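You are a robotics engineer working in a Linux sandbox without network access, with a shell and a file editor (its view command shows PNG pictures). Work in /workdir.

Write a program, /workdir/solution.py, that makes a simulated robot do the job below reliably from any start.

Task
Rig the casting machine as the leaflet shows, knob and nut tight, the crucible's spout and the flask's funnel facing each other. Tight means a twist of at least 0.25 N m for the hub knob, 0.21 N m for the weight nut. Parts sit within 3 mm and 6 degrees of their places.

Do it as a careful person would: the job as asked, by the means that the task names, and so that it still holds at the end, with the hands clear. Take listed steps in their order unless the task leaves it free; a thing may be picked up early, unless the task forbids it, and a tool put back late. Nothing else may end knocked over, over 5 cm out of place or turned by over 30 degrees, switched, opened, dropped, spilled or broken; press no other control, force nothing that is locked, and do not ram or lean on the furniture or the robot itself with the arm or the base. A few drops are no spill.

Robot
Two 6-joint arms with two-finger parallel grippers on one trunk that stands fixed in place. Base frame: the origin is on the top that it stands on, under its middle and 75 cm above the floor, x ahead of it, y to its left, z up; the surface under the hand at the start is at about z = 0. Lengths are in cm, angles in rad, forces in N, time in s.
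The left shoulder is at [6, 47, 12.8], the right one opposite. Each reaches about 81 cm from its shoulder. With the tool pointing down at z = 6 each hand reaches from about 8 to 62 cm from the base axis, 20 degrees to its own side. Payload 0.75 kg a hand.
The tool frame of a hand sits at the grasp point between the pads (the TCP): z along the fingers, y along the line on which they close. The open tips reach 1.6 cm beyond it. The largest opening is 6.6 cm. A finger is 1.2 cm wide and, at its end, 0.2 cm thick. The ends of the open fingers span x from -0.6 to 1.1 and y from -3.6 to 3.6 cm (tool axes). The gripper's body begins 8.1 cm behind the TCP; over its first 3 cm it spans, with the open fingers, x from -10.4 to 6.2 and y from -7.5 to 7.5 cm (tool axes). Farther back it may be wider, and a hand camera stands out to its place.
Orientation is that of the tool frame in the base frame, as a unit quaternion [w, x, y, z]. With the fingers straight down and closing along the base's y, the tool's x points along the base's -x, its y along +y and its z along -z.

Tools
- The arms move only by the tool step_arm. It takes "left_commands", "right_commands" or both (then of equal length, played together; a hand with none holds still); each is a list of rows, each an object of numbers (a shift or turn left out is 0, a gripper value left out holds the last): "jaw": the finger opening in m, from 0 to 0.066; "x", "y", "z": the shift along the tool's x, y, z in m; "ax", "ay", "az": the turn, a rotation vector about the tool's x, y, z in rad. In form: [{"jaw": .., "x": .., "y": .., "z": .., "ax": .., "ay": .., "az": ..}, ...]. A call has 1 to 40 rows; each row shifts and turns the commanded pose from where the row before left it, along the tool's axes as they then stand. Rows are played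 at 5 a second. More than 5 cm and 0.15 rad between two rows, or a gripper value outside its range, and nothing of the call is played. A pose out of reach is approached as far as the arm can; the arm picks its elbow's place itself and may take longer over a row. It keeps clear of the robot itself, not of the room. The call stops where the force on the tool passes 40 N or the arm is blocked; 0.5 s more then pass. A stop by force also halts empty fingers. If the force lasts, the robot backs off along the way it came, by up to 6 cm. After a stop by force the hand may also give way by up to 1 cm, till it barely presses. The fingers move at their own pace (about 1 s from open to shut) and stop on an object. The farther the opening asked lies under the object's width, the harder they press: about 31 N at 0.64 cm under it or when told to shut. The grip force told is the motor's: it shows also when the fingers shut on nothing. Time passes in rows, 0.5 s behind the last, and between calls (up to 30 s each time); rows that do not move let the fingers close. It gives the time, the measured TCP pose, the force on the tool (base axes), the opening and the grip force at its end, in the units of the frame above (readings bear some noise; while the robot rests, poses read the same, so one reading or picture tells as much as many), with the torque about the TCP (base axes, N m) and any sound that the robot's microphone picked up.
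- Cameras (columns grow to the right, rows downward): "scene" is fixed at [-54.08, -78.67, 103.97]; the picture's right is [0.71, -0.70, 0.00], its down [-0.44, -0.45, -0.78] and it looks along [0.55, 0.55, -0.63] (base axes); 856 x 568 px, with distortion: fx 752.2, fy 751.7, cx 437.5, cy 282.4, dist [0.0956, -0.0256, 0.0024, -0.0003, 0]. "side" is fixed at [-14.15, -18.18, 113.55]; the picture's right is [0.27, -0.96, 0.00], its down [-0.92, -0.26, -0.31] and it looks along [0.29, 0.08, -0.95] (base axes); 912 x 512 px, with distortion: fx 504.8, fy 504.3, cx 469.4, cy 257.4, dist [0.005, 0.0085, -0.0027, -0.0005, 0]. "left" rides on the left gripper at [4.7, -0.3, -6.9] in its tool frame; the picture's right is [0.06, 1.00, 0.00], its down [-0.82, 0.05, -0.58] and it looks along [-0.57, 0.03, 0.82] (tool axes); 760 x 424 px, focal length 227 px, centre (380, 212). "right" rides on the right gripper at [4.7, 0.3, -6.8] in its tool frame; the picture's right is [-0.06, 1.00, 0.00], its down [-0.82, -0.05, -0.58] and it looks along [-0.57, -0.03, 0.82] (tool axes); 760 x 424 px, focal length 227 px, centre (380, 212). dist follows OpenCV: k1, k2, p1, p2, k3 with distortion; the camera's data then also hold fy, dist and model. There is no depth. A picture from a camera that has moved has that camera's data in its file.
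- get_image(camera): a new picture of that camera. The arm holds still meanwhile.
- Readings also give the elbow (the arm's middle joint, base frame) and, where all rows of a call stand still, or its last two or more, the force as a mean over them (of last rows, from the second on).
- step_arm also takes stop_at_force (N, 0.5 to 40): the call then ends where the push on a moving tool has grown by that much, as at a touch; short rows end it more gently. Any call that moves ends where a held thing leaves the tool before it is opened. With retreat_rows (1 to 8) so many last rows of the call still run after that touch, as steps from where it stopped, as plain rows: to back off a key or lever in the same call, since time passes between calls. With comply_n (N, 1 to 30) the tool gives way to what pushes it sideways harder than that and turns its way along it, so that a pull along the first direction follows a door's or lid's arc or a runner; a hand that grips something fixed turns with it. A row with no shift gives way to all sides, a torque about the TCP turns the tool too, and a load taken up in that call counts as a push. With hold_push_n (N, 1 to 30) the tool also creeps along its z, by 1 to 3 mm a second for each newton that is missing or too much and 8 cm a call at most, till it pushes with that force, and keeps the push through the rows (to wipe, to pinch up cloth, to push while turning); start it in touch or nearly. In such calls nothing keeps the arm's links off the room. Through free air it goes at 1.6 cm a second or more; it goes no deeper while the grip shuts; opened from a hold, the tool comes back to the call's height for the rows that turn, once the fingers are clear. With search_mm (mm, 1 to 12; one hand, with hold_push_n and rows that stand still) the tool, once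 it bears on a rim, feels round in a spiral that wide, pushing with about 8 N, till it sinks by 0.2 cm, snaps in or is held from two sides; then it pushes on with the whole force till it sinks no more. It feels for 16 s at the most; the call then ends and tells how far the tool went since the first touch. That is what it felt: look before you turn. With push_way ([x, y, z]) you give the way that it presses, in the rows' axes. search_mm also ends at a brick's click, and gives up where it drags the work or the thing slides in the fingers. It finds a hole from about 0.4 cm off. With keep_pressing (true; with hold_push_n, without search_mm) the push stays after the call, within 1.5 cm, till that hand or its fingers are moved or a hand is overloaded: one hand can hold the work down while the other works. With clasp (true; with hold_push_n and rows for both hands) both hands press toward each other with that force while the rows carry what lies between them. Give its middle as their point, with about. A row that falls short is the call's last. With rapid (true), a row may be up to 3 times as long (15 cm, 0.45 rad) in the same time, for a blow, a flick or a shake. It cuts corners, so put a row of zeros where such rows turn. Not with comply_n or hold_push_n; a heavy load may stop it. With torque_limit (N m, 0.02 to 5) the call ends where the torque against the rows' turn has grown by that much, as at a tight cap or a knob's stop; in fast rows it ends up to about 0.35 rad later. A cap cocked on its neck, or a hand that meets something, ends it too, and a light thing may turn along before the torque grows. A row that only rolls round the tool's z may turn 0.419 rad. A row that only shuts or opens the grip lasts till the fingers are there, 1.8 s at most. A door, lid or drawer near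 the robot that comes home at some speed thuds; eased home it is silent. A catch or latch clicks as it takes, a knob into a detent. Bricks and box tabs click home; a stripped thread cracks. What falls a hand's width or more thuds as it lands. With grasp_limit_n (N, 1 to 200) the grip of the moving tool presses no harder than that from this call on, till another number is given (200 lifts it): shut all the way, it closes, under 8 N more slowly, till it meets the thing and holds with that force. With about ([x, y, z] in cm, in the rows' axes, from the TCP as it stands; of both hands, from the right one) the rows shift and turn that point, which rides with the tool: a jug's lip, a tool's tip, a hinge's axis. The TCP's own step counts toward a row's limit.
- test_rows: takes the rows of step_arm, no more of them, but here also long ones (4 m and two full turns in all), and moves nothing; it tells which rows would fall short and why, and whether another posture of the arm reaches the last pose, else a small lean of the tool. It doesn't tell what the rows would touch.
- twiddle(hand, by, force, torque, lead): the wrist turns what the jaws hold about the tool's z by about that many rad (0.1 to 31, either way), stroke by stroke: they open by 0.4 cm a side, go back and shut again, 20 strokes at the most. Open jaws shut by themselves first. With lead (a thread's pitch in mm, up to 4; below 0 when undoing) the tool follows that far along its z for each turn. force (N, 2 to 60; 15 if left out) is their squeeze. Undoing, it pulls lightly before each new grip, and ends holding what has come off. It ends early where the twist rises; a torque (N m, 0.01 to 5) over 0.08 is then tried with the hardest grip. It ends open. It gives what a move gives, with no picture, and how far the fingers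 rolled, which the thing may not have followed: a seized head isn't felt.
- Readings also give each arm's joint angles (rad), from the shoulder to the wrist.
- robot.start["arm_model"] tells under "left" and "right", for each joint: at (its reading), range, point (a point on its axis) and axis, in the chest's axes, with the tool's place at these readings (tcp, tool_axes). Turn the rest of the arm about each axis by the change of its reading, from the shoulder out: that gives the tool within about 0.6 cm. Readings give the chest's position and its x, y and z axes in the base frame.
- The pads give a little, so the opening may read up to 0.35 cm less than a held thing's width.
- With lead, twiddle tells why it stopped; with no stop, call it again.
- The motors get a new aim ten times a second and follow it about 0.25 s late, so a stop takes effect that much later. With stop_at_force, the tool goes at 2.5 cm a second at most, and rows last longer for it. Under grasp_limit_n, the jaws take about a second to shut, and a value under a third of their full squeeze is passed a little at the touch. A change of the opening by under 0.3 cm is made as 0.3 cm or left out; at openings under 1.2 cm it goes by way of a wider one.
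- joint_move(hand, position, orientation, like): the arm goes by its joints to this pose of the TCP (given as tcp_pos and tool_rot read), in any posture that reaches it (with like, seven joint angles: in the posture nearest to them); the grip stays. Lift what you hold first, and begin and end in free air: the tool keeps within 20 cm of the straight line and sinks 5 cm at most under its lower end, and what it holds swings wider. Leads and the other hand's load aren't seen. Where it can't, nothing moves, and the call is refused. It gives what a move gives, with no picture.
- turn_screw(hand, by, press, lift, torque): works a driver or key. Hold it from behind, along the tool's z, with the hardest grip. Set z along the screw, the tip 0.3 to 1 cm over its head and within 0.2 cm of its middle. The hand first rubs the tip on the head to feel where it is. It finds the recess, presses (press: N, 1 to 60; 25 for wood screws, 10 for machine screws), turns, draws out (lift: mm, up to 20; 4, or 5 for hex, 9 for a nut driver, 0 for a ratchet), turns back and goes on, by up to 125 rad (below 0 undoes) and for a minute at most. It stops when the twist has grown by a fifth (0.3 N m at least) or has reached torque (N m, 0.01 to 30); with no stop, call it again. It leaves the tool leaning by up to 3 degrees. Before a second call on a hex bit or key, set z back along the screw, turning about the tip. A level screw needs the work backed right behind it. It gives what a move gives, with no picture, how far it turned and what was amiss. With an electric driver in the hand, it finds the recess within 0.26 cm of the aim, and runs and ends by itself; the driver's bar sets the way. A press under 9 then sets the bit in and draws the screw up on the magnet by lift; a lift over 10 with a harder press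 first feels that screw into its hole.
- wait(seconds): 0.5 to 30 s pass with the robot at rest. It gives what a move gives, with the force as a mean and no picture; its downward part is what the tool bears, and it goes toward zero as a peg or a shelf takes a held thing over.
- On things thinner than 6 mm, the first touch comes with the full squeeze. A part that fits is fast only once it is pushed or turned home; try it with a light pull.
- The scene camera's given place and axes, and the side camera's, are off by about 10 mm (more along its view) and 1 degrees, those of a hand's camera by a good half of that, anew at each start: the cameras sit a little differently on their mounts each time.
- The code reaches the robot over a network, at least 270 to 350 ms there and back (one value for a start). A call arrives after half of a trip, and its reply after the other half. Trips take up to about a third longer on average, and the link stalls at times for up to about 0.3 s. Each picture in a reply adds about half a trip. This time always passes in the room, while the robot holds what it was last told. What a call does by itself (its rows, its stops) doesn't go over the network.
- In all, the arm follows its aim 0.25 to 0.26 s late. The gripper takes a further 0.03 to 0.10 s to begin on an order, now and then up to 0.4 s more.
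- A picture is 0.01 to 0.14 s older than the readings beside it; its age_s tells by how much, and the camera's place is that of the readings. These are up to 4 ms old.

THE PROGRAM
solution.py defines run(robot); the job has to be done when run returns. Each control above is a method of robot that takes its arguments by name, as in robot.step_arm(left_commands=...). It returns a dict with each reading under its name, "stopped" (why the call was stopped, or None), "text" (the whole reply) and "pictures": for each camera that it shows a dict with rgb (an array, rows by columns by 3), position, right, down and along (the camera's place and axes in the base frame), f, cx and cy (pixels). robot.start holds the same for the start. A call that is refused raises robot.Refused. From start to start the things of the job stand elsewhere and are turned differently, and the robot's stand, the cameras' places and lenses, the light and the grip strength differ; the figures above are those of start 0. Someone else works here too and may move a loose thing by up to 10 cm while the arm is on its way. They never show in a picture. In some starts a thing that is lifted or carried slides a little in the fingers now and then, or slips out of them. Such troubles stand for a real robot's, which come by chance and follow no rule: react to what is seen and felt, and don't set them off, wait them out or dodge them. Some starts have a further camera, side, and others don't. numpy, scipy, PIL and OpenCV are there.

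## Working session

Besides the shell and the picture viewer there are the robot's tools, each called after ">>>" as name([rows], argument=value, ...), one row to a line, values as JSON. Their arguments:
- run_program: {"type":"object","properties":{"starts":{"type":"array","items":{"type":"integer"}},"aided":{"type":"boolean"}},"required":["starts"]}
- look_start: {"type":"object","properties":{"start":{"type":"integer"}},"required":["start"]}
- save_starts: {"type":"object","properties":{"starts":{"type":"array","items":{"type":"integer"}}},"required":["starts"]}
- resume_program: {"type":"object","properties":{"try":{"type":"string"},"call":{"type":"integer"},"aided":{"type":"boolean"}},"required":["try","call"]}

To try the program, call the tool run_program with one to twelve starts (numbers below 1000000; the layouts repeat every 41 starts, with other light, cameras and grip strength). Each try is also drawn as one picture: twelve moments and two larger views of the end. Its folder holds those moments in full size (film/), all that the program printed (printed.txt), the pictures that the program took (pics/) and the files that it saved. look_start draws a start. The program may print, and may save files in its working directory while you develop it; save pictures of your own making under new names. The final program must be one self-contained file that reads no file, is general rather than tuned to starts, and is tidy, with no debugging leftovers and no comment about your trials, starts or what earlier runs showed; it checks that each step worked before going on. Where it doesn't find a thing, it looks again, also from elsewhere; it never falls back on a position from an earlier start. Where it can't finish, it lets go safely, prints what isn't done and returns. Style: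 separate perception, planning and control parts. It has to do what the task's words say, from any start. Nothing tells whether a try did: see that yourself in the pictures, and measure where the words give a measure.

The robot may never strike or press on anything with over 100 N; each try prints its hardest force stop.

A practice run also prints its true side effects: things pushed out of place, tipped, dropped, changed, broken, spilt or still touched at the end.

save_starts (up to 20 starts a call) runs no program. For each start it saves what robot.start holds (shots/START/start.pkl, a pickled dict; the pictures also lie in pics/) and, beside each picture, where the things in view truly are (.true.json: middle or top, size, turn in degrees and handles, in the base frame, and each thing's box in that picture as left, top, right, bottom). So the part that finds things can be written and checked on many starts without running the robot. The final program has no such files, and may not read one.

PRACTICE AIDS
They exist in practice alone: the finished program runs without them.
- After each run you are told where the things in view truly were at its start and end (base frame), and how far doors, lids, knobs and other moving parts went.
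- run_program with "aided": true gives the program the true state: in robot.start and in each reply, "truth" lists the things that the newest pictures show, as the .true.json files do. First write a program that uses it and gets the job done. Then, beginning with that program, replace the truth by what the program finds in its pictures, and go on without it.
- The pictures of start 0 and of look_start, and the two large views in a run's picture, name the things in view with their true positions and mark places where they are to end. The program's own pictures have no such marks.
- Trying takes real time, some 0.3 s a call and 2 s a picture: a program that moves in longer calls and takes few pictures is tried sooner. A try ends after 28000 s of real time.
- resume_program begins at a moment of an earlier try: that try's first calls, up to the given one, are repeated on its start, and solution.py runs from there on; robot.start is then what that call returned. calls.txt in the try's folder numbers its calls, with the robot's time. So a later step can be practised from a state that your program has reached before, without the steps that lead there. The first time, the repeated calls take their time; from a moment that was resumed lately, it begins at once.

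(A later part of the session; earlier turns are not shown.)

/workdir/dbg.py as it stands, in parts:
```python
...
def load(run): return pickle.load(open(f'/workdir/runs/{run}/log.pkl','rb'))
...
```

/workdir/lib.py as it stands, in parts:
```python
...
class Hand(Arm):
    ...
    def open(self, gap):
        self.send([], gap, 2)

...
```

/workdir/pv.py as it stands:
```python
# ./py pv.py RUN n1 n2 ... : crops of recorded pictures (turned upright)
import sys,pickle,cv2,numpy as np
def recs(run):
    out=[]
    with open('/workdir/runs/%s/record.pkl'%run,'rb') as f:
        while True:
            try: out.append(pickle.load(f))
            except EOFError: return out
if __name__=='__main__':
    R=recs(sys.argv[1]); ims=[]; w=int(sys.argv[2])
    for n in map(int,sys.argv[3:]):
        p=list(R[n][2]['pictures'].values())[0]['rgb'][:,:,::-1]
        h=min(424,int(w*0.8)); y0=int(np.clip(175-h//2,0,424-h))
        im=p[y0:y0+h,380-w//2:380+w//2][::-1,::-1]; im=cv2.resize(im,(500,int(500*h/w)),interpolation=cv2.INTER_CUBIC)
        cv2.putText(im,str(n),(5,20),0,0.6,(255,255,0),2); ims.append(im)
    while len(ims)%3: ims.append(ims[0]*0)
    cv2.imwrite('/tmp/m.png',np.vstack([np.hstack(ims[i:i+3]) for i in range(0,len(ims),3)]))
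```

```bash
cd /workdir && cat src/f_find.py src/g_track.py
```

```text
SLIGHT, TOPPLED = [0.35], [0.7, 1.1, 1.57]
LOOSE, FLAT = np.array([1, 1, 1, 0.3, 0.3, 0.3]), np.array([1, 1, 1, 1e-3, 1e-3, 0.3])


class Plan:
    """A grid over the table top, onto which pictures are laid."""

    PITCH = 0.5
    LOW, HIGH = np.array([-10.0, -76.0]), np.array([74.0, 82.0])
    SPOTS = np.dstack(np.meshgrid(*map(np.arange, LOW, HIGH, (PITCH, PITCH)), indexing="ij"))
    FARTHEST = 55.0

    def __init__(self, shots, known):
        """What the known things cover in the shots is left out."""
        self.shots = shots
        self.colours = [shot.colours * ~shot.silhouette([thing.body for thing in known], 2) for shot in shots]

    @classmethod
    def cells(cls, points):
        cells = np.round((points[..., :2] - cls.LOW) / cls.PITCH).astype(int)
        return tuple(np.moveaxis(np.clip(cells, 0, np.array(cls.SPOTS.shape[:2]) - 1), -1, 0))

    def layer(self, z):
        """The colour flags that each shot shows at each spot at the height z."""
        points = np.dstack([self.SPOTS, np.full(self.SPOTS.shape[:2], z)])
        return np.array([shot.look_up(colours, points) * (np.linalg.norm(points - shot.camera[:3, 3], axis=2) < self.FARTHEST)
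                         for shot, colours in zip(self.shots, self.colours)])

    def share(self, colour, z):
        """The share of the shots that show the colour at each spot at the height z."""
        flags = self.layer(z)
        return (((flags & colour) > 0).sum(axis=0) / ((flags > 0).sum(axis=0) + 0.25)).astype(np.float32)

    def patches(self, kind, levels, count, within=True):
        """The places, with their turns, that look most like a patch of this kind's colour and size at one of the levels."""
        length, width = kind.patch
        yaws = np.arange(0, np.pi, 0.04) if length > 2 * width else [0.0]
        offsets = lattice((length / 2 + 2, length / 2 + 2, 0), self.PITCH)
        shares, responses = [self.share(kind.colour, z) for z in levels], []
        for yaw in yaws:
            along, across = np.abs(offsets @ turn(yaw * Z))[:, :2].T
            outside = np.hypot(np.maximum(along - (length - width) / 2, 0), across) - width / 2
            core, rim = outside < 0.1, (outside > 0.6) & (outside < 2)
            kernel = (core / core.sum() - 0.8 * rim / rim.sum()).reshape(int(len(offsets) ** 0.5), -1).T
            responses += [cv2.filter2D(share, -1, kernel) for share in shares]
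        response, best = np.max(responses, axis=0) * within, np.argmax(responses, axis=0)
        for _ in range(count):
            peak = np.unravel_index(np.argmax(response), response.shape)
            if response[peak] < 0.12:
                return
            yield np.r_[self.SPOTS[peak], levels[best[peak] % len(levels)]], yaws[best[peak] // len(levels)]
            response[np.linalg.norm(self.SPOTS - self.SPOTS[peak], axis=2) < max(0.4 * length, 2.5)] = 0


def attitudes(kind, yaw, tilts):
    """Rotations in which a thing may lie, leaning by each of the tilts."""
    if kind is BAR:
        return [turn((yaw + end) * Z) @ turn(way * lean * X) for end in (0, np.pi) for lean in tilts for way in {1, -1 if lean else 1}]
    yaws = np.arange(0, kind.period - 0.01, np.pi / 12) if kind.period else [0.0]
    leans = [lean * np.array([np.cos(a), np.sin(a), 0]) for lean in tilts
             for a in np.linspace(0, 2 * np.pi, max(1, round(13 * np.sin(lean))), endpoint=False)]
    return [turn(lean) @ turn(yaw * Z) for lean in leans for yaw in yaws]


def cover(shots, kind, where, others):
    """The share of a thing's visible surface that has its colour."""
    skin = kind.shape.skin[kind.shape.skin[:, 2] > 7.7] if kind is ROD else kind.shape.skin
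    middle = skin.mean(axis=0)
    points = apply(where, middle + 0.85 * (skin[::len(skin) // 150 + 1] - middle))
    flags = np.concatenate([shot.look_up(shot.colours, points[~shot.hidden(points, others)]) for shot in shots])
    return ((flags & kind.colour) > 0).sum() / max((flags > 0).sum(), 10)


def best_views(shots, point, count):
    """The shots that show a point from nearest by."""
    around = point + lattice(1.5, (1.5, 1.5, 3))
    merits = [(shot.look_up(shot.colours, around) > 0).mean() / np.linalg.norm(shot.camera[:3, 3] - point) for shot in shots]
    return [shots[i] for i in np.argsort(merits)[::-1][:count] if merits[i] > 0.006]


def examine(shots, kind, spot, yaw, tilts, others=()):
    """Fits a thing of this kind to what shows at a spot; gives the likeliest Fit."""
    shape, large = kind.shape, kind.patch[0] > 10
    shots, rise = best_views(shots, spot, 8 if large else 5), 0.76 if spot[2] == kind.level else 1.51
    shifts = (lattice((4, 1.2, rise), (0.4, 0.2, 0.25), turn(yaw * Z)) if kind is BAR else
              lattice((3.6, 3.6, rise), (0.3, 0.3, 1.5)) if large else lattice((1.4, 1.4, rise), (0.2, 0.2, 0.3)))
    trials = []
    for rotation in attitudes(kind, yaw, tilts):
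        x, y, z = spot - rotation @ kind.core
        trials.append(slide(shots[:3], shape, pose([x, y, max(0.6 - shape.lowest(rotation), z - 1.2)], rotation), shifts, others))
    fits = [Fit(pose(spot))]
    for guess, _ in sorted(trials, key=lambda trial: -trial[1])[:5]:
        if large:
            guess = fit_edges(shots, shape, guess, [1, 1, 2, 0.2, 0.2, 0.2], others, (14, 10, 6, 4)).pose
        if kind is BAR:
            guess = slide(shots, shape, guess, lattice((6, 0.3, 0.3), 0.15, guess[:3, :3]), others)[0]
        fits.append(fit_edges(shots, shape, guess, LOOSE, others, (5, 3, 2)))
    return settle(shots, kind, max(fits, key=lambda fit: fit.support), others)


def find_spout(shots, where, others):
    """A crucible's pose, turned about its axis to where its spout shows best."""
    guesses = [where @ pose(rotation=turn(angle * Z)) for angle in np.arange(24) * np.pi / 12]
    fits = [fit_edges(shots, SPOUT, guess, [1e-3] * 5 + [0.1], [*others, (CRUCIBLE.shape, guess)], (4, 2)) for guess in guesses]
    D("  spout", [round(evidence(f)) for f in fits])
    return max(fits, key=lambda fit: evidence(fit) + 3 * (fit is fits[0])).pose


def settle(shots, kind, fit, others):
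    """The fit with its colour judged, or one that has the thing lie flat if that is about as good."""
    where = fit.pose
    if kind is FLASK:
        where = fit.pose = pose(where[:3, 3], turn(swing(where[:3, 2], Z - where[2, 0] * where[:3, 0])) @ where[:3, :3])
    if fit.count and tilt(where) < 0.5 and kind is not BASE:
        top = pose([0, 0, kind.shape.hulls[0][:, 2].max() * (kind is not FLASK)])
        guess = nudged(where @ top, np.r_[0, 0, 0, swing(where[:3, 2], Z)]) @ inverse(top)
        flat = fit_edges(shots, kind.shape, guess, FLAT, others, (4, 3, 2))
        fit = flat if flat.support > fit.support - 0.05 else fit
    if kind is CRUCIBLE and fit.support > 0.5:
        fit.pose = find_spout(shots[:3], fit.pose, others)
    fit.cover = cover(shots, kind, fit.pose, others) if fit.count else 0.0
    return fit


def opened(mask, *size):
    return cv2.morphologyEx(mask.astype(np.uint8), cv2.MORPH_OPEN, np.ones(size)) > 0


def grown(mask, *size):
    return cv2.dilate(mask.astype(np.uint8), np.ones(size)) > 0


def clutter(shots, known, top):
    """How high the things stand, at each spot of the plan, that are neither the base nor a part.

    What a shot shows bare table through is free, and so is what lies over a broad wooden board.
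    Whatever stands up from such a board may be thin and tall, and whatever stands wide across
    the far side is a leaflet that leans back.
    """
    plan = Plan(shots, known)
    wooden = ~grown(~grown(plan.share(WOOD, 1.0) > 0.4, 11, 11), 11, 11)
    boards = grown(opened(wooden, 15, 15), 5, 5)
    for i, colours in enumerate(plan.colours):
        bare, low = (~grown((colours & flags) == 0, 4, 4) for flags in (BARE, BARE | WOOD))
        plan.colours[i] = (colours & SEEN) * ((colours & BARE) == 0) + BARE * bare + WOOD * low

    def filled(z, free):
        flags = np.bitwise_or.reduce(plan.layer(z))
        return ((flags & SEEN) > 0) & ((flags & free) == 0)

    taken = np.zeros_like(top)
    for thing in known:
        taken[Plan.cells(apply(thing.pose, thing.shape.skin))] = True
    taken = grown(taken, 3, 3)
    foot = (opened(filled(0.4, BARE) & ~taken, 3, 3) | filled(0.8, BARE) & wooden) & (top | (Plan.SPOTS[..., 0] > 0))
    heights, stack = np.where(foot | opened(wooden, 15, 15), 1.0, 0.0), foot & ~taken
    for z in np.arange(1.6, 18, 0.8):
        stack = opened(foot & grown(stack, 3, 3) & np.where(boards | (z > 2.5), filled(z, WOOD), filled(z, BARE)), 3, 3)
        heights[stack] = z + 0.4
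    heights[opened((heights > 3.5) & boards, 3, 3)] = 17
    cards = grown(opened(filled(1.6, WOOD) & (Plan.SPOTS[..., 0] > 30), 9, 49), 9, 5) & foot
    return np.where(cards, np.minimum(CARD_SLOPE * Plan.PITCH * np.cumsum(cards, axis=0), CARD_HEIGHT), heights)


class Scene:
    """What is known of the room: the base, the parts, and whatever else stands on the table."""

    def __init__(self, eyes):
        self.eyes, self.things, self.base, self.mounted = eyes, [], None, {}
        self.top = np.ones(Plan.SPOTS.shape[:2], bool)
        self.heights, self.unseen = np.zeros(self.top.shape), np.zeros_like(self.top)
        self.survey, self.surveyed, self.glimpses = [], [], collections.defaultdict(list)

    def all_of(self, kind):
        return [thing for thing in self.things if thing.kind is kind]

    def loose(self, kind=None):
        return [thing for thing in self.things[1:] if kind in (None, thing.kind) and thing not in self.mounted.values()]

    def bodies(self, but=(), near=None):
        return [thing.body for thing in self.things if thing not in but
                and (near is None or np.linalg.norm(thing.middle - near) < thing.shape.ball[1] + 8)]

    def missing(self):
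        return [kind for kind in PARTS if len(self.all_of(kind)) < kind.count]

    def obstacles(self, but=(), more=()):
        """Points on everything that stands on the table, but for some things and with more bodies."""
        beside = cv2.erode(self.heights, np.ones((3, 3)))
        points = [np.c_[Plan.SPOTS[self.heights > 0], self.heights[self.heights > 0]]]
        for z in np.arange(0.5, CARD_HEIGHT, 1.0):
            side = (self.heights > z) & (beside < z)
            points.append(np.c_[Plan.SPOTS[side], np.full(side.sum(), z)])
        points += [apply(where, shape.skin) for shape, where in self.bodies(but) + list(more)]
        return cKDTree(np.vstack(points))

    def find_base(self, shots):
        """Finds the base in each shot by itself, and learns the arms' errors from that; gives the shots that show it."""
        fits = {}
        for shot in shots:
            for spot, yaw in Plan([shot], []).patches(BASE, [2.0], 2):
                fit = examine([shot], BASE, spot, yaw, [0])
                if fit.support > 0.5 and fit.cover > 0.4 and fit.count > 200:
                    fits[shot] = fit
                    break
        agreeing = [[shot for shot in fits if np.all(abs(difference(fits[shot].pose, fit.pose)) < [7, 7, 7, 0.25, 0.25, 0.25])]
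                    for fit in fits.values()]
        showing = max(agreeing, key=len, default=[])
        if showing:
            first = fits[showing[0]].pose
            self.base = Thing(BASE, pose(first[:3, 3] * [1, 1, 0], turn(heading(first[:3, 0]) * Z)))
            self.base.sigma = np.array([9, 9, 0.01, 1e-3, 1e-3, 1])
            self.things = [self.base]
            for shot in showing:
                shot.camera = self.base.pose @ inverse(fits[shot].pose) @ shot.camera
            adjust(showing, self.things, self.eyes, (2, 2))
            for shot in set(shots) - set(showing):
                shot.camera = shot.eye.camera(shot.q)
        return showing

    def find_top(self, shots):
        """Finds how far the table top goes."""
        bare = cv2.morphologyEx((Plan(shots, []).share(BARE, 0) > 0.5).astype(np.uint8), cv2.MORPH_OPEN, np.ones((7, 7)))
        _, labels, stats, _ = cv2.connectedComponentsWithStats(bare)
        wide = bare * (stats[labels, cv2.CC_STAT_AREA] * Plan.PITCH ** 2 > 150).astype(np.uint8)
        self.top = cv2.fillConvexPoly(np.zeros_like(bare), cv2.convexHull(cv2.findNonZero(wide)), 1) > 0

    def find_clutter(self, found):
        """Maps what else the survey's shots show on the table, now that more things are found.

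        The room under a raised casting arm counts as taken until it is seen.
        """
        self.surveyed += map(copy.copy, found)
        self.heights = np.where(self.unseen, self.heights, clutter(self.survey, self.surveyed, self.top))
        for bar in (thing for thing in found if thing.kind is BAR):
            under = apply(bar.pose, lattice((16, 2.6, 0), 0.25) + 1.8 * X)
            under = under[under[:, 2] > self.heights[Plan.cells(under)] + 0.3]
            self.heights[Plan.cells(under)], self.unseen[Plan.cells(under)] = np.minimum(under[:, 2], 1.2), True

    def leads(self):
        """The places of small things that are not known as parts."""
        _, _, stats, middles = cv2.connectedComponentsWithStats(((self.heights > 0) & self.top).astype(np.uint8))
        areas = stats[:, cv2.CC_STAT_AREA] * Plan.PITCH ** 2
        return np.pad(Plan.LOW + Plan.PITCH * middles[(areas > 3) & (areas < 50), ::-1], ((0, 0), (0, 1)), constant_values=3)

    def watch(self, shot):
        """Frees the spots not seen so far at which a shot shows the bare table."""
        if self.unseen.any():
            spots = np.pad(Plan.SPOTS[self.unseen], ((0, 0), (0, 1)), constant_values=0.3)
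            spots = spots[shot.look_up(~grown((shot.colours & BARE) == 0, 6, 6), spots)]
            self.heights[Plan.cells(spots)], self.unseen[Plan.cells(spots)] = 0, False

    def find_parts(self, shots, kinds, likely, unlikely, within=True, levels=(), hunches=()):
        """Adds the things of these kinds that the shots show, and gives them; notes those that they only seem to show.

        Each is sought at the hunches (place, turn), and on the table or at the levels. It is tried
        upright and at the likely tilts; at the unlikely ones only where that fails.
        """
        before = len(self.things)
        for kind in kinds:
            doubtful, wanted = [], kind.count - len(self.all_of(kind))
            plan = Plan(shots, [thing for thing in self.things if not levels or thing.kind.colour == kind.colour])
            for spot, yaw in itertools.chain(hunches, plan.patches(kind, [kind.level, *levels], wanted + 5, self.top & within)):
                fit = examine(shots, kind, spot, yaw, [0, *SLIGHT] if kind is BAR else [0], self.bodies(near=spot))
                if fit.support > 0.62 and self.credible(kind, fit):
                    fit = self.leaning(shots, kind, fit, spot, [lean for lean in likely if lean > 3 or not kind.period])
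                    self.things.append(Thing(kind, fit.pose))
                elif fit.cover > 0.5 or levels or max(likely) > 3:
                    doubtful.append((fit, spot, 0 if levels else -fit.support * fit.cover))
                if len(self.all_of(kind)) == kind.count:
                    break
            for fit, spot, _ in sorted(doubtful, key=lambda doubt: doubt[2])[:wanted + 1 + len(hunches)]:
                if len(self.all_of(kind)) < kind.count:
                    fit = self.leaning(shots, kind, fit, spot, likely + unlikely)
                    if self.credible(kind, fit):
                        self.things.append(Thing(kind, fit.pose))
            if len(self.all_of(kind)) == kind.count:
                self.glimpses[kind].clear()
        return self.things[before:]

    def refine(self, shots):
        """Fits the things, the cameras and the arms' errors to all the shots together."""
        adjust(shots, self.things, self.eyes, (6, 4, 3))
        for i, thing in enumerate(self.things):
            if thing is not self.base:
                views, others = best_views(shots, thing.core, 6), self.bodies(but=[thing])
                fit = fit_edges(views, thing.shape, thing.pose, LOOSE, others, (3, 2))
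                self.things[i] = Thing(thing.kind, settle(views, thing.kind, fit, others).pose)
        adjust(shots, self.things, self.eyes, (2, 2))

    def leaning(self, shots, kind, fit, spot, tilts):
        """The better of a fit and one that has the thing lean by one of the tilts; both are noted as glimpses."""
        tilts = [lean for lean in tilts if lean < kind.steepest]
        other = examine(shots, kind, spot, 0, tilts, self.bodies(near=spot)) if tilts else fit
        self.glimpses[kind] += [(seen.support * seen.cover, apply(seen.pose, kind.core)) for seen in (fit, other)]
        return other if other.support > fit.support + 0.02 + 0.04 * (tilt(other.pose) > 2) and self.credible(kind, other) else fit

    def credible(self, kind, fit):
        taken = any(np.linalg.norm(thing.core - apply(fit.pose, kind.core)) < 1.5 for thing in self.things)
        floor = fit.pose[2, 3] + kind.shape.lowest(fit.pose[:3, :3])
        shown = fit.support > 0.55 and fit.count > 90 or fit.support > 0.46 and fit.count > 400 and fit.cover > 0.8
        return (shown and fit.cover > 0.55 and -0.6 < floor < 14 and not taken
                and (floor < 2.5 or self.obstacles().query(apply(fit.pose, kind.shape.skin))[0].min() < 1.0))


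def slid_along(view, shape, fit, others):
    """A fit of a long thing, or a clearly better one that has it lie elsewhere along its own length."""
    guess = slide([view], shape, fit.pose, lattice((11, 0.3, 0.3), 0.15, fit.pose[:3, :3]), others)[0]
    other = fit_edges([view], shape, guess, [0.3] * 3 + [0.05] * 3, others, (5, 3, 2))
    return other if other.support > fit.support + 0.08 and evidence(other) > evidence(fit) else fit


def fit_loose(scene, thing, shot, reach):
    """Fits a thing that is known to within reach, and notes its pose if it is still there."""
    others, lean = scene.bodies(but=[thing], near=thing.middle), 0.1 if tilt(thing.pose) > 0.02 else 0.01
    guess = slide([shot], thing.shape, thing.pose, lattice((reach, reach, reach / 2), reach / 8), others)[0]
    fit = fit_edges([shot], thing.shape, guess, [reach / 2, reach / 2, reach / 4, lean, lean, 0.1], others, (5, 3, 2),
                    prior=thing.pose, about=thing.core)
    fit.cover = cover([shot], thing.kind, fit.pose, others)
    D("  loose", thing.kind.name, "sup %.2f cov %.2f n %d" % (fit.support, fit.cover, fit.count), mmdeg(difference(fit.pose, thing.pose)))
    if fit.support < 0.45 or fit.cover < 0.4 or fit.count < 30:
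        return False
    if thing.kind is BAR and slid_along(shot, thing.shape, fit, others) is not fit:
        return False
    if thing.kind is CRUCIBLE and np.linalg.norm(difference(find_spout([shot], fit.pose, others), fit.pose)) > 0.25:
        return False
    thing.pose = fit.pose
    return True


def fit_held(scene, thing, shot, holds, known):
    """A held thing's pose in the tool's frame; it was at one of holds, but may have slid or swung between the pads.

    known tells whether that hold was itself found in a picture.
    """
    view, shape, pinch = shot.from_tool(), thing.shape, np.array([PAD, 0, 1.0])
    others = [(body, inverse(shot.tool) @ where) for body, where in scene.bodies([thing], near=shot.tool[:3, 3])]
    sigma, reaches = ([0.03] * 3 + [0.01] * 3, (3, 2)) if known else ([0.15, 0.08, 0.1, 0.02, 0.05, 0.03], (7, 4, 2))
    steady = max((fit_edges([view], shape, hold, sigma, others, reaches, about=pinch) for hold in holds), key=evidence)
    swings = [pose(pinch, turn(angle * Y)) @ pose(-pinch) @ holds[-1] for angle in np.arange(-0.6, 0.61, 0.1)]
    trials = [slide([view], shape, guess, lattice((1.2, 0.1, 1.2), 0.08), others, min(steady.count / 2, 60)) for guess in swings]
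    moved = max((fit_edges([view], shape, guess, [0.3, 0.05, 0.3, 0.02, 0.2, 0.03], others, (4, 3, 2), about=pinch)
                 for guess, _ in sorted(trials, key=lambda trial: -trial[1])[:3]), key=evidence)
    D("  held sup %.2f n %d" % (steady.support, steady.count), mmdeg(difference(steady.pose, holds[0])), "moved %.2f n %d" % (moved.support, moved.count), mmdeg(difference(moved.pose, holds[0])))
    doubt = 0.08 + 0.1 * min(np.linalg.norm(difference(moved.pose, steady.pose)[:3]) / 0.3, 1)
    fit = moved if evidence(moved) > evidence(steady) + doubt * steady.count + 3 else steady
    return slid_along(view, shape, fit, others) if thing.kind is BAR and fit.support < 0.7 else fit


def fit_machine(scene, shot, shaky=False):
    """Moves the machine to where this shot shows its base and arm, or else its other parts; tells whether it does.

    shaky tells that the casting arm may have moved on the hub; once the knob clamps it, it lies flat there.
    """
    machine, bar, believed = [scene.base, *scene.mounted.values()], scene.mounted.get(STEPS[0]), shot.camera
    if any(step.twist for step in scene.mounted):
        bar.pose, shaky = STEPS[0].target(scene.base.pose, heading((inverse(scene.base.pose) @ bar.pose)[:3, 0])), False
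    shot.sigma = np.array([0.2] * 3 + [0.005] * 3)
    for frame in (machine[:2], machine):
        for thing in frame:
            shift, lean = (1e-3, 1e-4) if thing is scene.base else (0.07, 0.025) if shaky and thing is bar else (0.01, 0.002)
            thing.expect(*[shift] * 3, *[lean] * 3)
        matches = adjust([shot], frame, [], (9, 5, 3, 2), [thing for thing in scene.things if thing not in frame and thing.may_show_in(shot)])
        support = sum(match.support(thing.pose) * match.count for thing, match in matches) / max(sum(m.count for _, m in matches), 60)
        change, shot.camera = believed @ inverse(shot.camera), believed
        D("  machine %.2f" % support, [(m.count, round(m.support(t.pose), 2)) for t, m in matches], mmdeg(difference(change @ machine[0].pose, machine[0].pose)), mmdeg(difference(bar.pose, bar.expected)) if bar else "")
        if support > 0.4:
            for thing in machine:
                thing.pose = change @ thing.pose
            return True
    return False


def fit_mounted(scene, thing, shots, place):
    """Fits a part that was let go at or over its place; tells whether it shows there."""
    others = scene.bodies(but=[thing], near=thing.middle)
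    guesses = [place, thing.pose, slide(shots, thing.shape, place, lattice((0.4, 0.4, 2), 0.08) + [0, 0, 1.5], others)[0],
               slide(shots, thing.shape, shifted(place, (thing.pose - place)[:3, 3]), lattice(1.0, 0.1), others)[0]]
    fits = [fit_edges(shots, thing.shape, guess, [0.15, 0.15, 0.15, 0.05, 0.05, 0.05], others, (5, 3, 2)) for guess in guesses]
    fit = max(fits, key=lambda found: found.support + 0.04 * (found is fits[0]))
    fit.cover = cover(shots, thing.kind, fit.pose, others)
    D("  mounted", thing.kind.name, "cov %.2f" % fit.cover, [("%.2f" % f.support, f.count, mmdeg(difference(f.pose, place))) for f in fits])
    if fit.support < 0.47 or fit.cover < 0.3:
        return False
    thing.pose = find_spout(shots, fit.pose, others) if thing.kind is CRUCIBLE else fit.pose
    return True


def find_funnel(scene, flask, shot):
    """Turns the flask's pose so that its funnel is at -x, if the shot shows either end; the other end is plain."""
    way = np.sign((shot.camera[:3, 3] - flask.core) @ flask.pose[:3, 0])
    spots = lattice((0, 1.9, 1.9), 0.15)
    spots = spots[np.linalg.norm(spots, axis=1) < 1.9]
    points = apply(flask.pose, spots + way * FLASK_END * X)
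    shown = shot.inside(shot.pixel(points)) & ~shot.hidden(points, scene.bodies(but=[flask]))
    if shown.mean() < 0.7 or way * unit(shot.camera[:3, 3] - points.mean(axis=0)) @ flask.pose[:3, 0] < 0.35:
        return False
    light, ramp = np.log(shot.light(shot.pixel(points[shown])[None])[0].mean(axis=1) + 0.005), spots[shown] + X
    roughness = np.std(light - ramp @ np.linalg.lstsq(ramp, light, rcond=None)[0])
    D("  funnel", way, "%.3f" % roughness, shown.mean())
    if 0.1 < roughness < 0.15:
        return False
    if (roughness > 0.15) == (way > 0):
        flask.pose = flask.pose @ pose(rotation=turn(np.pi * Z))
    return True
```

```bash
cd /workdir && cat src/a_head.py src/b2_kinematics.py src/e_scene.py
```

```text
"""Rigs the centrifugal casting machine as its leaflet shows.

Lengths are in cm, angles in rad unless a name says otherwise; a pose is a 4 x 4 matrix.
"""
import collections
import contextlib
import copy
import functools
import itertools

import cv2
import numpy as np
from scipy.spatial import ConvexHull, cKDTree
from scipy.spatial.transform import Rotation

cv2.setNumThreads(1)


# ======================================================================================
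# Geometry
# ======================================================================================

X, Y, Z = np.eye(3)
FINGERS_DOWN = np.diag([-1.0, 1.0, -1.0])


def unit(v):
    v = np.asarray(v, float)
    return v / np.maximum(np.linalg.norm(v, axis=-1, keepdims=True), 1e-12)


def wrap(angle):
    return (angle + np.pi) % (2 * np.pi) - np.pi


def turn(rotvec):
    return cv2.Rodrigues(np.asarray(rotvec, float))[0]


def rotvec_of(matrix):
    return Rotation.from_matrix(matrix[:3, :3]).as_rotvec()


def pose(position=(0, 0, 0), rotation=None):
    out = np.eye(4)
    out[:3, 3] = position
    if rotation is not None:
        out[:3, :3] = rotation
    return out


def inverse(t):
    return pose(-t[:3, :3].T @ t[:3, 3], t[:3, :3].T)


def apply(t, points):
    return np.asarray(points, float) @ t[:3, :3].T + t[:3, 3]


def shifted(t, shift):
    return pose(t[:3, 3] + shift, t[:3, :3])


def lifted(poses, by):
    return pose(by * Z) @ poses


def backed(tools, by):
    """Tool poses drawn back along their own axes."""
    return tools @ pose(-by * Z)


def nudged(t, change):
    """A pose shifted, and turned about its own origin, by six numbers in the outer axes."""
    return pose(t[:3, 3] + change[:3], turn(change[3:]) @ t[:3, :3])


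def carried(lever):
    """The matrix that turns a body's nudge into the nudge of a point at the lever's end."""
    return np.block([[np.eye(3), np.cross(np.eye(3), lever).T], [np.zeros((3, 3)), np.eye(3)]])


def difference(a, b):
    return np.r_[a[:3, 3] - b[:3, 3], rotvec_of(a[:3, :3] @ b[:3, :3].T)]


def swing(a, b):
    """The least rotation that takes direction a to direction b, as a rotation vector."""
    axis = np.cross(unit(a), unit(b))
    angle = np.arctan2(np.linalg.norm(axis), unit(a) @ unit(b))
    if np.linalg.norm(axis) < 1e-9:
        axis = np.cross(a, X if abs(unit(a)[0]) < 0.9 else Y)
    return unit(axis) * angle


def angle_between(a, b):
    return float(np.linalg.norm(swing(a, b)))


def heading(v):
    return float(np.arctan2(v[1], v[0]))


def tilt(t):
    return angle_between(t[:3, 2], Z)


def tool_pose(position, yaw, lean=(0, 0, 0)):
    """Fingers down, turned by yaw about the vertical and then leaned by a rotation vector."""
    return pose(position, turn(lean) @ turn(yaw * Z) @ FINGERS_DOWN)


def yaw_and_lean(tool):
    lean = swing(-Z, tool[:3, 2])
    return heading(turn(-lean) @ -tool[:3, 0]), lean


class Kinematics:
    """One arm's chain of six turning joints, from the model that the robot gives."""

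    JOINTS = [0, 1, 3, 4, 5, 6]
    STRETCH, FOLD, SWING, BEND, ROLL = 59.6, 17.0, (-1.0, 1.333), (0.3, 2.12), 2.93

    def __init__(self, start, side):
        model = start["arm_model"][side]
        chest = pose(start["chest position"], np.array(start["chest axes"]).T)
        self.rest = np.array(model["at"])[self.JOINTS]
        self.points = apply(chest, np.array(model["point"])[self.JOINTS])
        self.axes = unit(np.array(model["axis"])[self.JOINTS] @ chest[:3, :3].T)
        self.tool = chest @ pose(model["tcp"], Rotation.from_matrix(np.array(model["tool_axes"]).T).as_matrix())
        self.shoulder = self.points[1]
        self.upper, self.fore, self.hand = np.linalg.norm(np.diff([*self.points[[1, 2, 4]], self.tool[:3, 3]], axis=0), axis=1)

    def corrected(self, errors):
        """This chain with six offsets of its joints, a shift and a lean of its foot, and a misplaced tool."""
        foot = nudged(pose(self.shoulder), np.r_[errors[6:11], 0]) @ pose(-self.shoulder)
        true = copy.copy(self)
        true.rest, true.points, true.axes = self.rest - errors[:6], apply(foot, self.points), self.axes @ foot[:3, :3].T
        true.tool = foot @ self.tool @ nudged(np.eye(4), errors[11:])
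        true.shoulder = true.points[1]
        return true

    def forward(self, q):
        """The tool's pose and the Jacobian at joint angles q."""
        t = np.eye(4)
        axes, points = [], []
        for axis, point, change in zip(self.axes, self.points, q - self.rest):
            axes.append(t[:3, :3] @ axis)
            points.append(apply(t, point))
            r = turn(axis * change)
            t = t @ pose(point - r @ point, r)
        t = t @ self.tool
        return t, np.vstack([np.cross(axes, t[:3, 3] - np.array(points)).T, np.array(axes).T])

    def solve(self, goal, q):
        """Joint angles for a tool pose, starting from the nearby posture q."""
        q = np.array(q, float)
        for _ in range(25):
            t, jacobian = self.forward(q)
            error = np.r_[goal[:3, 3] - t[:3, 3], rotvec_of(goal[:3, :3] @ t[:3, :3].T)]
            if np.abs(error).max() < 1e-5:
                break
            q += np.clip(np.linalg.solve(jacobian.T @ jacobian + 1e-6 * np.eye(6), jacobian.T @ error), -0.2, 0.2)
        return q

    def wrist(self, tools):
        return tools[..., :3, 3] - self.hand * tools[..., :3, 2]

    def bearing(self, tool):
        return heading(self.wrist(tool) - self.shoulder)

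    @property
    def fences(self):
        """The normals of the two upright planes through the shoulder past which the arm would meet the robot's body."""
        inward = unit(np.cross(self.axes[0], self.points[4] - self.shoulder))
        return np.array([way * turn(self.axes[0] * (limit - self.rest[0])) @ inward for way, limit in zip((1, -1), self.SWING)])

    def wrist_angles(self, tools):
        """How far the hand is bent from the forearm, and how far it is rolled, for an array of poses."""
        to = self.wrist(tools) - self.shoulder
        span, out = np.linalg.norm(to, axis=-1), np.hypot(to[..., 0], to[..., 1])
        cosine = (span ** 2 + self.fore ** 2 - self.upper ** 2) / (2 * span * self.fore)
        slope = np.arctan2(out, to[..., 2]) + np.arccos(np.clip(cosine, -1, 1))
        forearm = unit(to * [1, 1, 0]) * np.sin(slope)[..., None] + Z * np.cos(slope)[..., None]
        x, y, z = np.moveaxis(np.einsum("...i,...ij->...j", forearm, tools[..., :3, :3]), -1, 0)
        return np.arccos(np.clip(z, -1, 1)), np.arctan2(-y, -x)

    def leeway(self, tools):
        """How far each pose lies inside the arm's reach; a tenth of a radian at the wrist counts as 1 cm."""
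        to, (bend, roll) = self.wrist(tools) - self.shoulder, self.wrist_angles(tools)
        return np.min([self.STRETCH - np.linalg.norm(to, axis=-1), np.hypot(to[..., 0], to[..., 1]) - self.FOLD,
                       (to @ self.fences.T).min(axis=-1), 10 * (bend - self.BEND[0]), 10 * (self.BEND[1] - bend),
                       10 * (self.ROLL - abs(roll))], axis=0)

    def roll(self, tool):
        """How far the tool is turned about the vertical from the arm's own plane."""
        wrist_roll = self.wrist_angles(tool)[1]
        return wrist_roll + wrap(yaw_and_lean(tool)[0] - self.bearing(tool) - wrist_roll)

    def path(self, start, goal, step, step_angle):
        """Poses along the straight line, with the wrist rolling the way that its range allows."""
        lean0, lean1 = yaw_and_lean(start)[1], yaw_and_lean(goal)[1]
        roll0, roll1 = self.roll(start), self.roll(goal)
        swept = abs(roll1 - roll0 + wrap(self.bearing(goal) - self.bearing(start))) + np.linalg.norm(lean1 - lean0)
        count = int(max(1, np.ceil(np.linalg.norm(goal[:3, 3] - start[:3, 3]) / step), np.ceil(swept / step_angle)))
        poses = []
        for s in np.arange(1, count + 1) / count:
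            position, lean = (1 - s) * start[:3, 3] + s * goal[:3, 3], (1 - s) * lean0 + s * lean1
            bearing = self.bearing(tool_pose(position, 0, lean))
            poses.append(tool_pose(position, bearing + (1 - s) * roll0 + s * roll1, lean))
        return poses


class Thing:
    """One body in the room: its pose, and what is expected of that pose."""

    def __init__(self, kind, where):
        self.kind, self.shape, self.pose = kind, kind.shape, where
        lean = 0.3 if tilt(where) > 0.005 else 0.005
        self.ends_known = kind is not FLASK
        self.expected, self.sigma = where, np.array([3, 3, 3, lean, lean, 0.3])

    @property
    def body(self):
        return self.shape, self.pose

    @property
    def core(self):
        return apply(self.pose, self.kind.core)

    @property
    def middle(self):
        return apply(self.pose, self.shape.ball[0])

    def may_show_in(self, view):
        depth, radius = view.depth(self.middle), self.shape.ball[1]
        return (depth > -radius / 2 and np.linalg.norm(self.middle - view.camera[:3, 3]) < 45 + radius
                and view.inside(view.pixel(self.middle), -view.f * radius / max(depth, 1)))

    def expect(self, *sigma):
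        self.expected, self.sigma = self.pose, np.array(sigma, float)

    def prior(self):
        return self.sigma, difference(self.expected, self.pose)

    def nudge(self, change):
        self.pose = nudged(self.pose, change)
```

```bash
cd /workdir && grep -n "=====\|TROUBLE\|at grasp\|closed\|loose\|lost" runs/032_start22/log.txt | head -40 | cut -c1-200; python3 - <<'E'
import json,glob,numpy as np
for s in range(40):
    T={}
    for f in glob.glob(f'/workdir/shots/{s}/**/*.true.json',recursive=True):
        d=json.load(open(f))
        for t in (d if isinstance(d,list) else d.get('things',d)):
            T[t['name']+str(np.round(t.get('centre',t.get('middle',[0])),0))]=t
    out=[(t['name'],np.round(t.get('centre',t.get('middle')),1).tolist()) for t in T.values() if (t.get('centre',t.get('middle')) or [99])[0]<8]
    if out: print(s,out)
E
```

```text
22:[36] ===== casting arm : casting arm cost 2.7 (0, 2, 12) 0.0 None [24.28  0.79  1.14] tilt 0.01
25:[39]   loose casting arm sup 0.90 cov 0.99 n 386 [-0.1 -0.1  0.3 -0.1 -0.2 -0. ]
26:[41]   loose casting arm sup 0.88 cov 0.99 n 336 [-0.1 -0.1 -0.  -0.  -0.1  0.1]
27:[42] at grasp [-0.   0.5 -0.2  0.2 -0.1  0.3] gap 4.81/0 F [-0.1 -0.   0.7] Tz -0.01 j5 -0.56
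28:[43] closed gap 3.57/21 F [-0.4 -1.   2.3] Tz 0.05 j5 -0.56
102:[108] ===== washer : washer cost 10.3 (0, 7, 13) None [25.  56.5  0. ] [-0.93 22.24  0.01] tilt 0.00
104:[111]   loose washer sup 0.83 cov 0.57 n 73 [ 1.6 -0.2  0.7 -0.2  0.3  0. ]
105:[113]   loose washer sup 0.78 cov 0.52 n 90 [ 0.3 -0.  -0.1 -0.   0.4 -0.1]
106:[114] at grasp [ 0.3  0.3  0.1 -0.   0.   0.2] gap 4.18/0 F [ 0.6 -0.1  0.7] Tz -0.01 j5 -2.54
107:[115] closed gap 0.00/16 F [ 0.4 -0.5  0.9] Tz 0.00 j5 -2.54
108:[115] TROUBLE the fingers do not hold the washer squarely ['gap 0.00/16 F [ 0.4 -0.5  0.9] Tz 0.00 j5 -2.54', 'gap 6.61/0 F [-0.4  0.3 -1.2] Tz -0.04 j5 0.08']
109:[119] ===== washer : washer cost 10.5 (0, 6, 1) None [25.  56.5  0. ] [-0.82 22.25  0.05] tilt 0.02
111:[121]   loose washer sup 0.25 cov 0.39 n 93 [-6.1 -6.1 -0.1  0.  -0.1  0. ]
112:[121] lost washer
118:[129]   loose washer sup 0.29 cov 0.13 n 99 [ 5.  -2.3  0.7 -1.4  2.6  2.5]
120:[131]   loose washer sup 0.52 cov 0.69 n 69 [ 1.8 -5.7  0.8 -0.7  3.6  1.4]
122:[133]   loose washer sup 0.27 cov 0.39 n 81 [-4.  -5.5 -0.6  2.4  1.4 -4.9]
156:[168]   loose washer sup 0.25 cov 0.91 n 104 [-10.7  -2.1  -0.6  -0.4   1.4   3.3]
158:[171]   loose washer sup 0.88 cov 1.00 n 27 [-0.2 -0.6 -0.1 -1.3 -0.1 -2.7]
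160:[173]   loose washer sup 0.29 cov 0.74 n 68 [-2.8  3.  -0.4 -2.9  2.5  2.6]
177:[193]   loose washer sup 0.42 cov 0.51 n 69 [ 4.  -8.7  0.7 -2.3 -3.  -3.3]
179:[196]   loose washer sup 0.74 cov 0.55 n 21 [ 2.6  3.9  0.8 -1.3 -1.3  2.4]
181:[198]   loose washer sup 0.71 cov 0.36 n 19 [-0.3 -0.6  0.3 -3.2 -3.3  2.3]
249:[284]   loose washer sup 0.43 cov 1.00 n 32 [-0.7 -1.5 -0.3 -0.1 -3.9  1.4]
251:[286]   loose washer sup 0.50 cov 1.00 n 27 [ 0.1  1.4 -0.1 -0.2 -3.1  6.5]
253:[288]   loose washer sup 0.51 cov 0.94 n 59 [ 7.2 -0.1  0.2  0.   2.9  0.6]
262:[299]   loose washer sup 0.21 cov 0.40 n 111 [-5.5  1.3 -1.  -0.2  0.2 -0.2]
264:[302]   loose washer sup 0.33 cov 0.53 n 85 [-2.3  8.7  1.6 -1.1  0.5 -1.5]
266:[304]   loose washer sup 0.25 cov 0.79 n 95 [-5.2  6.9  0.6 -1.1 -1.  -2.8]
314:[370]   loose washer sup 0.15 cov 1.00 n 116 [-7.6 -4.2 -1.3  1.  -0.1  0.8]
316:[372]   loose washer sup 0.19 cov 1.00 n 110 [-5.8 -0.6 -1.4  5.2 -0.6  4.4]
318:[374]   loose washer sup 0.22 cov 0.99 n 84 [ 7.4  4.1 -0.2  3.1  0.9  2.7]
357:[421]   loose washer sup 0.17 cov 0.00 n 73 [ 4.4 -7.3  0.4 -0.3 -0.4  4.1]
359:[423]   loose washer sup 0.25 cov 0.01 n 26 [ 0.5 -2.3 -0.2 -0.4 -0.5  3.2]
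361:[425]   loose washer sup 0.23 cov 0.02 n 84 [-1.2  1.7 -0.5  1.8  1.3  0.4]
442:[522]   loose washer sup 0.11 cov 1.00 n 110 [-5.2  0.  -1.2 -0.2 -0.6 -0.3]
444:[525]   loose washer sup 0.19 cov 1.00 n 70 [-4.8  9.2 -0.8  0.4 -1.5  0.4]
446:[528]   loose washer sup 0.19 cov 1.00 n 72 [-8.4 -2.6 -0.8 -1.9  5.1 -2.8]
453:[536]   loose washer sup 0.89 cov 0.66 n 25 [-0.2 -0.9 -0.1 -1.7  0.2 -1.2]
455:[538]   loose washer sup 0.44 cov 0.82 n 23 [ 0.2 -0.1  0.1  0.3 -0.2 -1.6]
0 [('flask cradle', [2.3, -12.3, 1.4])]
8 [('crucible', [6.7, -30.8, 1.9]), ('hub knob', [5.0, 13.0, 1.1])]
17 [('counterweight', [7.4, 19.6, 0.7]), ('hub knob', [4.9, 28.0, 1.1])]
22 [('thick washer', [-1.4, 22.4, 0.4])]
27 [('crucible', [6.3, -15.2, 1.9])]
28 [('crucible carriage', [3.2, -25.5, 0.9]), ('weight nut', [2.2, 12.5, 0.8])]
34 [('crucible carriage', [0.7, -30.6, 0.9])]
35 [('hub knob', [6.8, 15.9, 1.1])]
37 [('crucible carriage', [6.5, -31.1, 0.9]), ('hub knob', [6.2, 27.4, 1.1]), ('weight nut', [4.7, 9.1, 0.8])]
38 [('crucible carriage', [4.7, -10.1, 0.9])]
39 [('counterweight', [6.4, 20.7, 0.7])]
```

```bash
cd /workdir && ./py pv.py 032_start22 600 111 113 121 && sed -n 1,200p src/c_models.py | grep -n "WASHER\|PAD\|def finger_sweep\|HAND" 
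```

```text
16:FLASK_END, PAD = 2.745, 0.35
157:def finger_sweep(width, gap):
177:HAND, SPOUT = hand_shape(), with_spout(Shape())
197:WASHER = Kind("washer", washer_shape(), PALE, (2.6, 2.6), 1.2, period=0, steepest=1.6)
```

View /tmp/m.png

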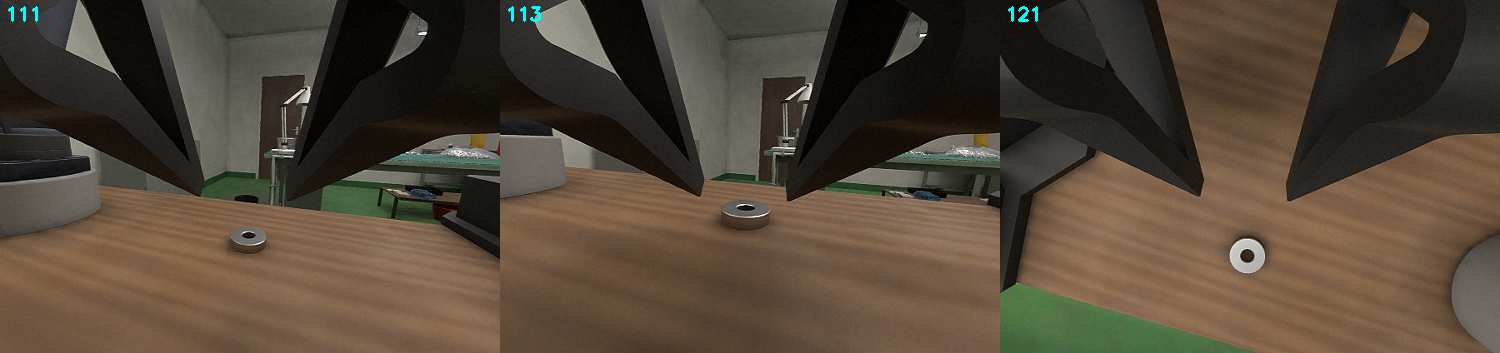

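```bash
cd /workdir && grep -n "=====\|TROUBLE\|at grasp\|closed\|lost\|search" runs/032_start17/log.txt | sed -n 7,40p | cut -c1-220; echo; grep -n "=====\|TROUBLE\|at grasp\|closed\|lost\|search" runs/032_start6/log.txt | grep -A14 "weight nut" | head -40 | cut -c1-220
```

```text
52:[74] ===== casting arm : casting arm cost 1.2 (0, 0, 0) 0.0 None [24.11 10.25  1.  ] tilt 0.11
57:[80] at grasp [-0.4 -0.9  0.5  0.   0.1 -0. ] gap 4.80/0 F [ 0.6 -0.1  0.7] Tz -0.02 j5 -0.60
58:[81] closed gap 3.58/32 F [ 0.8 -1.2  3. ] Tz 0.04 j5 -0.60
123:[135] ===== washer : washer cost 1.3 (0, 0, 15) 2.0943951023931953 None [43.92 52.45  0.02] tilt 0.00
127:[140] at grasp [-0.4  0.   0.7 -0.2 -0.2 -0.2] gap 4.16/0 F [0.4 0.2 0.8] Tz 0.03 j5 -2.68
128:[141] closed gap 2.66/33 F [0.3 0.4 2.3] Tz 0.01 j5 -2.68
174:[180] ===== hub knob : hub knob cost 5.7 (0, 4, 22) None [22.5 61.5  0. ] [ 5.81 28.    0.05] tilt 0.00
178:[185] at grasp [-0.4  0.4  0.2 -0.1 -0.1 -0.3] gap 5.18/0 F [ 0.2 -0.4  0.8] Tz -0.02 j5 0.54
179:[186] closed gap 3.87/33 F [ 0.5 -0.1  0.8] Tz 0.02 j5 0.53
182:[189] TROUBLE the left arm was held up (stopped in row 24 (left hand): the held thing left the tool; the commanded pose is now the measured one) ['gap 0.00/25 F [ 2.1 -0.1  1.4] Tz -0.01 j5 -0.48', 'gap 6.59/0 F [-1.
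183:[193] lost hub knob
193:[205] search hub knob [26.36 50.61  6.  ] [(array([28.81, 51.76, -0.62]), '0.01', ('truth', [27.6, 52.1, 1.1], -35.0, 180))]
198:[207] ===== hub knob : hub knob cost 16.2 (0, 0, 6) 0.0 None [28.81 51.76 -0.62] tilt 0.01
202:[212] at grasp [ 1.6 -2.   3.3 -0.2 -0.   0.2] gap 5.15/0 F [-3.2 -0.3 17.4] Tz 0.06 j5 1.14
203:[213] closed gap 4.45/0 F [-4.3 -0.1 20.5] Tz -0.01 j5 1.14
205:[215] TROUBLE the hub knob does not show in the fingers ['gap 4.45/0 F [ 0.2 -0.5 -1.2] Tz 0.03 j5 1.14', 'gap 6.59/0 F [-1.3  0.1 -1. ] Tz 0.00 j5 0.15']
213:[228] ===== hub knob : hub knob cost 15.0 (0, 0, 15) 3.926990816987241 None [45.2  53.99 -0.6 ] tilt 0.00
216:[231] lost hub knob
226:[243] search hub knob [45.2  53.99  6.  ] [(array([28.75, 51.78,  2.33]), '3.04', ('truth', [27.7, 52.1, 1.1], -37.0, 180))]
227:[243] ===== hub knob : hub knob cost 24.5 (0, np.int64(53), 10) None [46.06 52.94  2.  ] [28.75 51.78  2.33] tilt 3.04
231:[248] at grasp [-1.   0.2  1.   0.3  0.2  0.2] gap 5.15/0 F [0.2 0.5 0.8] Tz -0.02 j5 0.18
232:[249] closed gap 3.62/33 F [0.2 0.7 1.6] Tz 0.01 j5 0.17
239:[260] lost hub knob
243:[266] search hub knob [44.83 54.21  6.  ] []
244:[266] search hub knob [44.83 54.21  6.  ] []
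248:[272] search hub knob [44.79 54.14  2.07] []
249:[272] search hub knob [44.79 54.14  2.07] []
253:[280] search hub knob [48.2  30.63  2.62] []
254:[280] search hub knob [48.2  30.63  2.62] []
264:[293] search hub knob [54. 36.  6.] [(array([46.1 , 52.96,  1.78]), '1.57', ('truth', [44.0, 54.2, 1.9], 46.0, 90))]
265:[293] ===== hub knob : hub knob cost 12.0 (0, np.int64(45), 9) None [45.29 53.71  0.32] [46.1  52.96  1.78] tilt 1.57
269:[298] at grasp [-0.7 -1.5  0.2 -0.2  0.3 -0.1] gap 5.18/0 F [-1.6 -0.4  0.6] Tz 0.00 j5 1.25
270:[299] closed gap 3.74/32 F [-1.9 -0.6  1.7] Tz -0.01 j5 1.25
277:[310] lost hub knob

442:[463] ===== weight nut : weight nut cost 42.8 (0, np.int64(48), 3) None [28.07 51.5   0.45] [20.69 40.69  0.91] tilt 1.03
446:[469] at grasp [ 2.3  4.1  3.5  0.2  0.2 -0.1] gap 4.17/0 F [ 1.8 14.8 24.1] Tz -0.11 j5 -0.68
447:[469] TROUBLE the fingers do not get down to the weight nut ['gap 4.17/0 F [ 1.8 14.8 24.1] Tz -0.11 j5 -0.68', 'gap 6.59/0 F [-0.1  0.4 -1.2] Tz -0.03 j5 0.15']
448:[470] ===== weight nut : weight nut cost 34.4 (0, np.int64(48), 3) None [28.07 51.5   0.45] [20.63 40.87  1.02] tilt 0.94
452:[475] at grasp [2.7 4.3 3.7 0.  0.3 0.1] gap 4.17/0 F [ 2.4 15.5 24. ] Tz -0.15 j5 -0.69
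453:[475] TROUBLE the fingers do not get down to the weight nut ['gap 4.17/0 F [ 2.4 15.5 24. ] Tz -0.15 j5 -0.69', 'gap 6.59/0 F [-0.1  0.4 -1.2] Tz -0.03 j5 0.15']
454:[476] ===== weight nut : weight nut cost 37.6 (0, np.int64(48), 3) None [28.07 51.5   0.45] [20.65 40.88  1.02] tilt 0.94
458:[481] at grasp [ 2.1  3.5  3.8 -0.1 -0.1 -0.3] gap 4.17/0 F [ 2.  14.7 22.5] Tz -0.13 j5 -0.69
459:[481] TROUBLE the fingers do not get down to the weight nut ['gap 4.17/0 F [ 2.  14.7 22.5] Tz -0.13 j5 -0.69', 'gap 6.59/0 F [-0.1  0.4 -1.2] Tz -0.03 j5 0.15']
460:[482] ===== weight nut : weight nut cost 39.6 (0, np.int64(46), 2) None [27.8  51.5   0.24] [20.63 40.89  0.99] tilt 0.93
464:[487] at grasp [-0.1 -0.4 -0.2  0.1 -0.  -0.3] gap 4.21/0 F [0.4 0.4 0.9] Tz 0.01 j5 -0.61
465:[488] closed gap 2.81/34 F [0.6 1.6 3. ] Tz -0.02 j5 -0.61
472:[499] lost weight nut
482:[512] search weight nut [27.41 51.43  6.  ] [(array([27.63, 51.38,  0.16]), '0.01', ('truth', [27.3, 51.6, 0.8], -112.0, 0))]
483:[512] ===== weight nut : weight nut cost 0.8 (0, 0, 16) 5.235987755982989 None [27.63 51.38  0.16] tilt 0.01
487:[518] at grasp [ 0.6 -0.   0.6 -0.1 -0.3 -0.2] gap 4.21/0 F [0.6 0.3 1. ] Tz 0.02 j5 -2.41
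488:[519] closed gap 2.85/33 F [-0.   0.5  1.7] Tz -0.01 j5 -2.41
568:[631] ===== carriage : carriage cost 8.1 (1, 8, 18) 0.0 None [ 45.41 -13.78  -0.08] tilt 0.00
573:[637] at grasp [-0.5  0.2 -0.6 -0.1  0.4 -0.2] gap 6.01/0 F [-2.4 -1.2  0.9] Tz 0.01 j5 1.26
574:[638] closed gap 4.76/33 F [-1.9 -1.4  0.4] Tz 0.01 j5 1.26
623:[681] ===== cradle : cradle cost 1.0 (1, 0, 0) 3.141592653589793 None [ 11.9  -24.6   -0.11] tilt 0.00
627:[686] at grasp [ 0.4 -0.2 -0.3 -0.1 -0.1  0.3] gap 6.44/0 F [0.3 0.1 1. ] Tz -0.02 j5 0.07
628:[687] closed gap 5.19/33 F [1.1 0.3 3. ] Tz -0.01 j5 0.07
631:[690] TROUBLE the right arm was held up (stopped in row 7 (right hand): the held thing left the tool; the commanded pose is now the measured one) ['gap 6.59/0 F [-0.2 -0.3 -0.8] Tz 0.05 j5 0.05', 'gap 0.35/0 F [ 0.  
632:[694] lost cradle
642:[706] search cradle [ 12.04 -24.75   6.  ] [(array([ 11.87, -24.9 ,  -0.12]), '0.00', ('truth', [11.8, -24.6, 1.4], -107.0, 0))]
647:[708] ===== cradle : cradle cost 4.1 (1, 0, 0) 3.141592653589793 None [ 11.87 -24.9   -0.12] tilt 0.00
651:[713] at grasp [-0.2 -0.5 -0.1  0.1  0.   0.1] gap 6.44/0 F [0.3 0.3 1.2] Tz 0.01 j5 0.07
652:[714] closed gap 5.19/34 F [ 1.1 -0.   2.8] Tz -0.03 j5 0.07
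```

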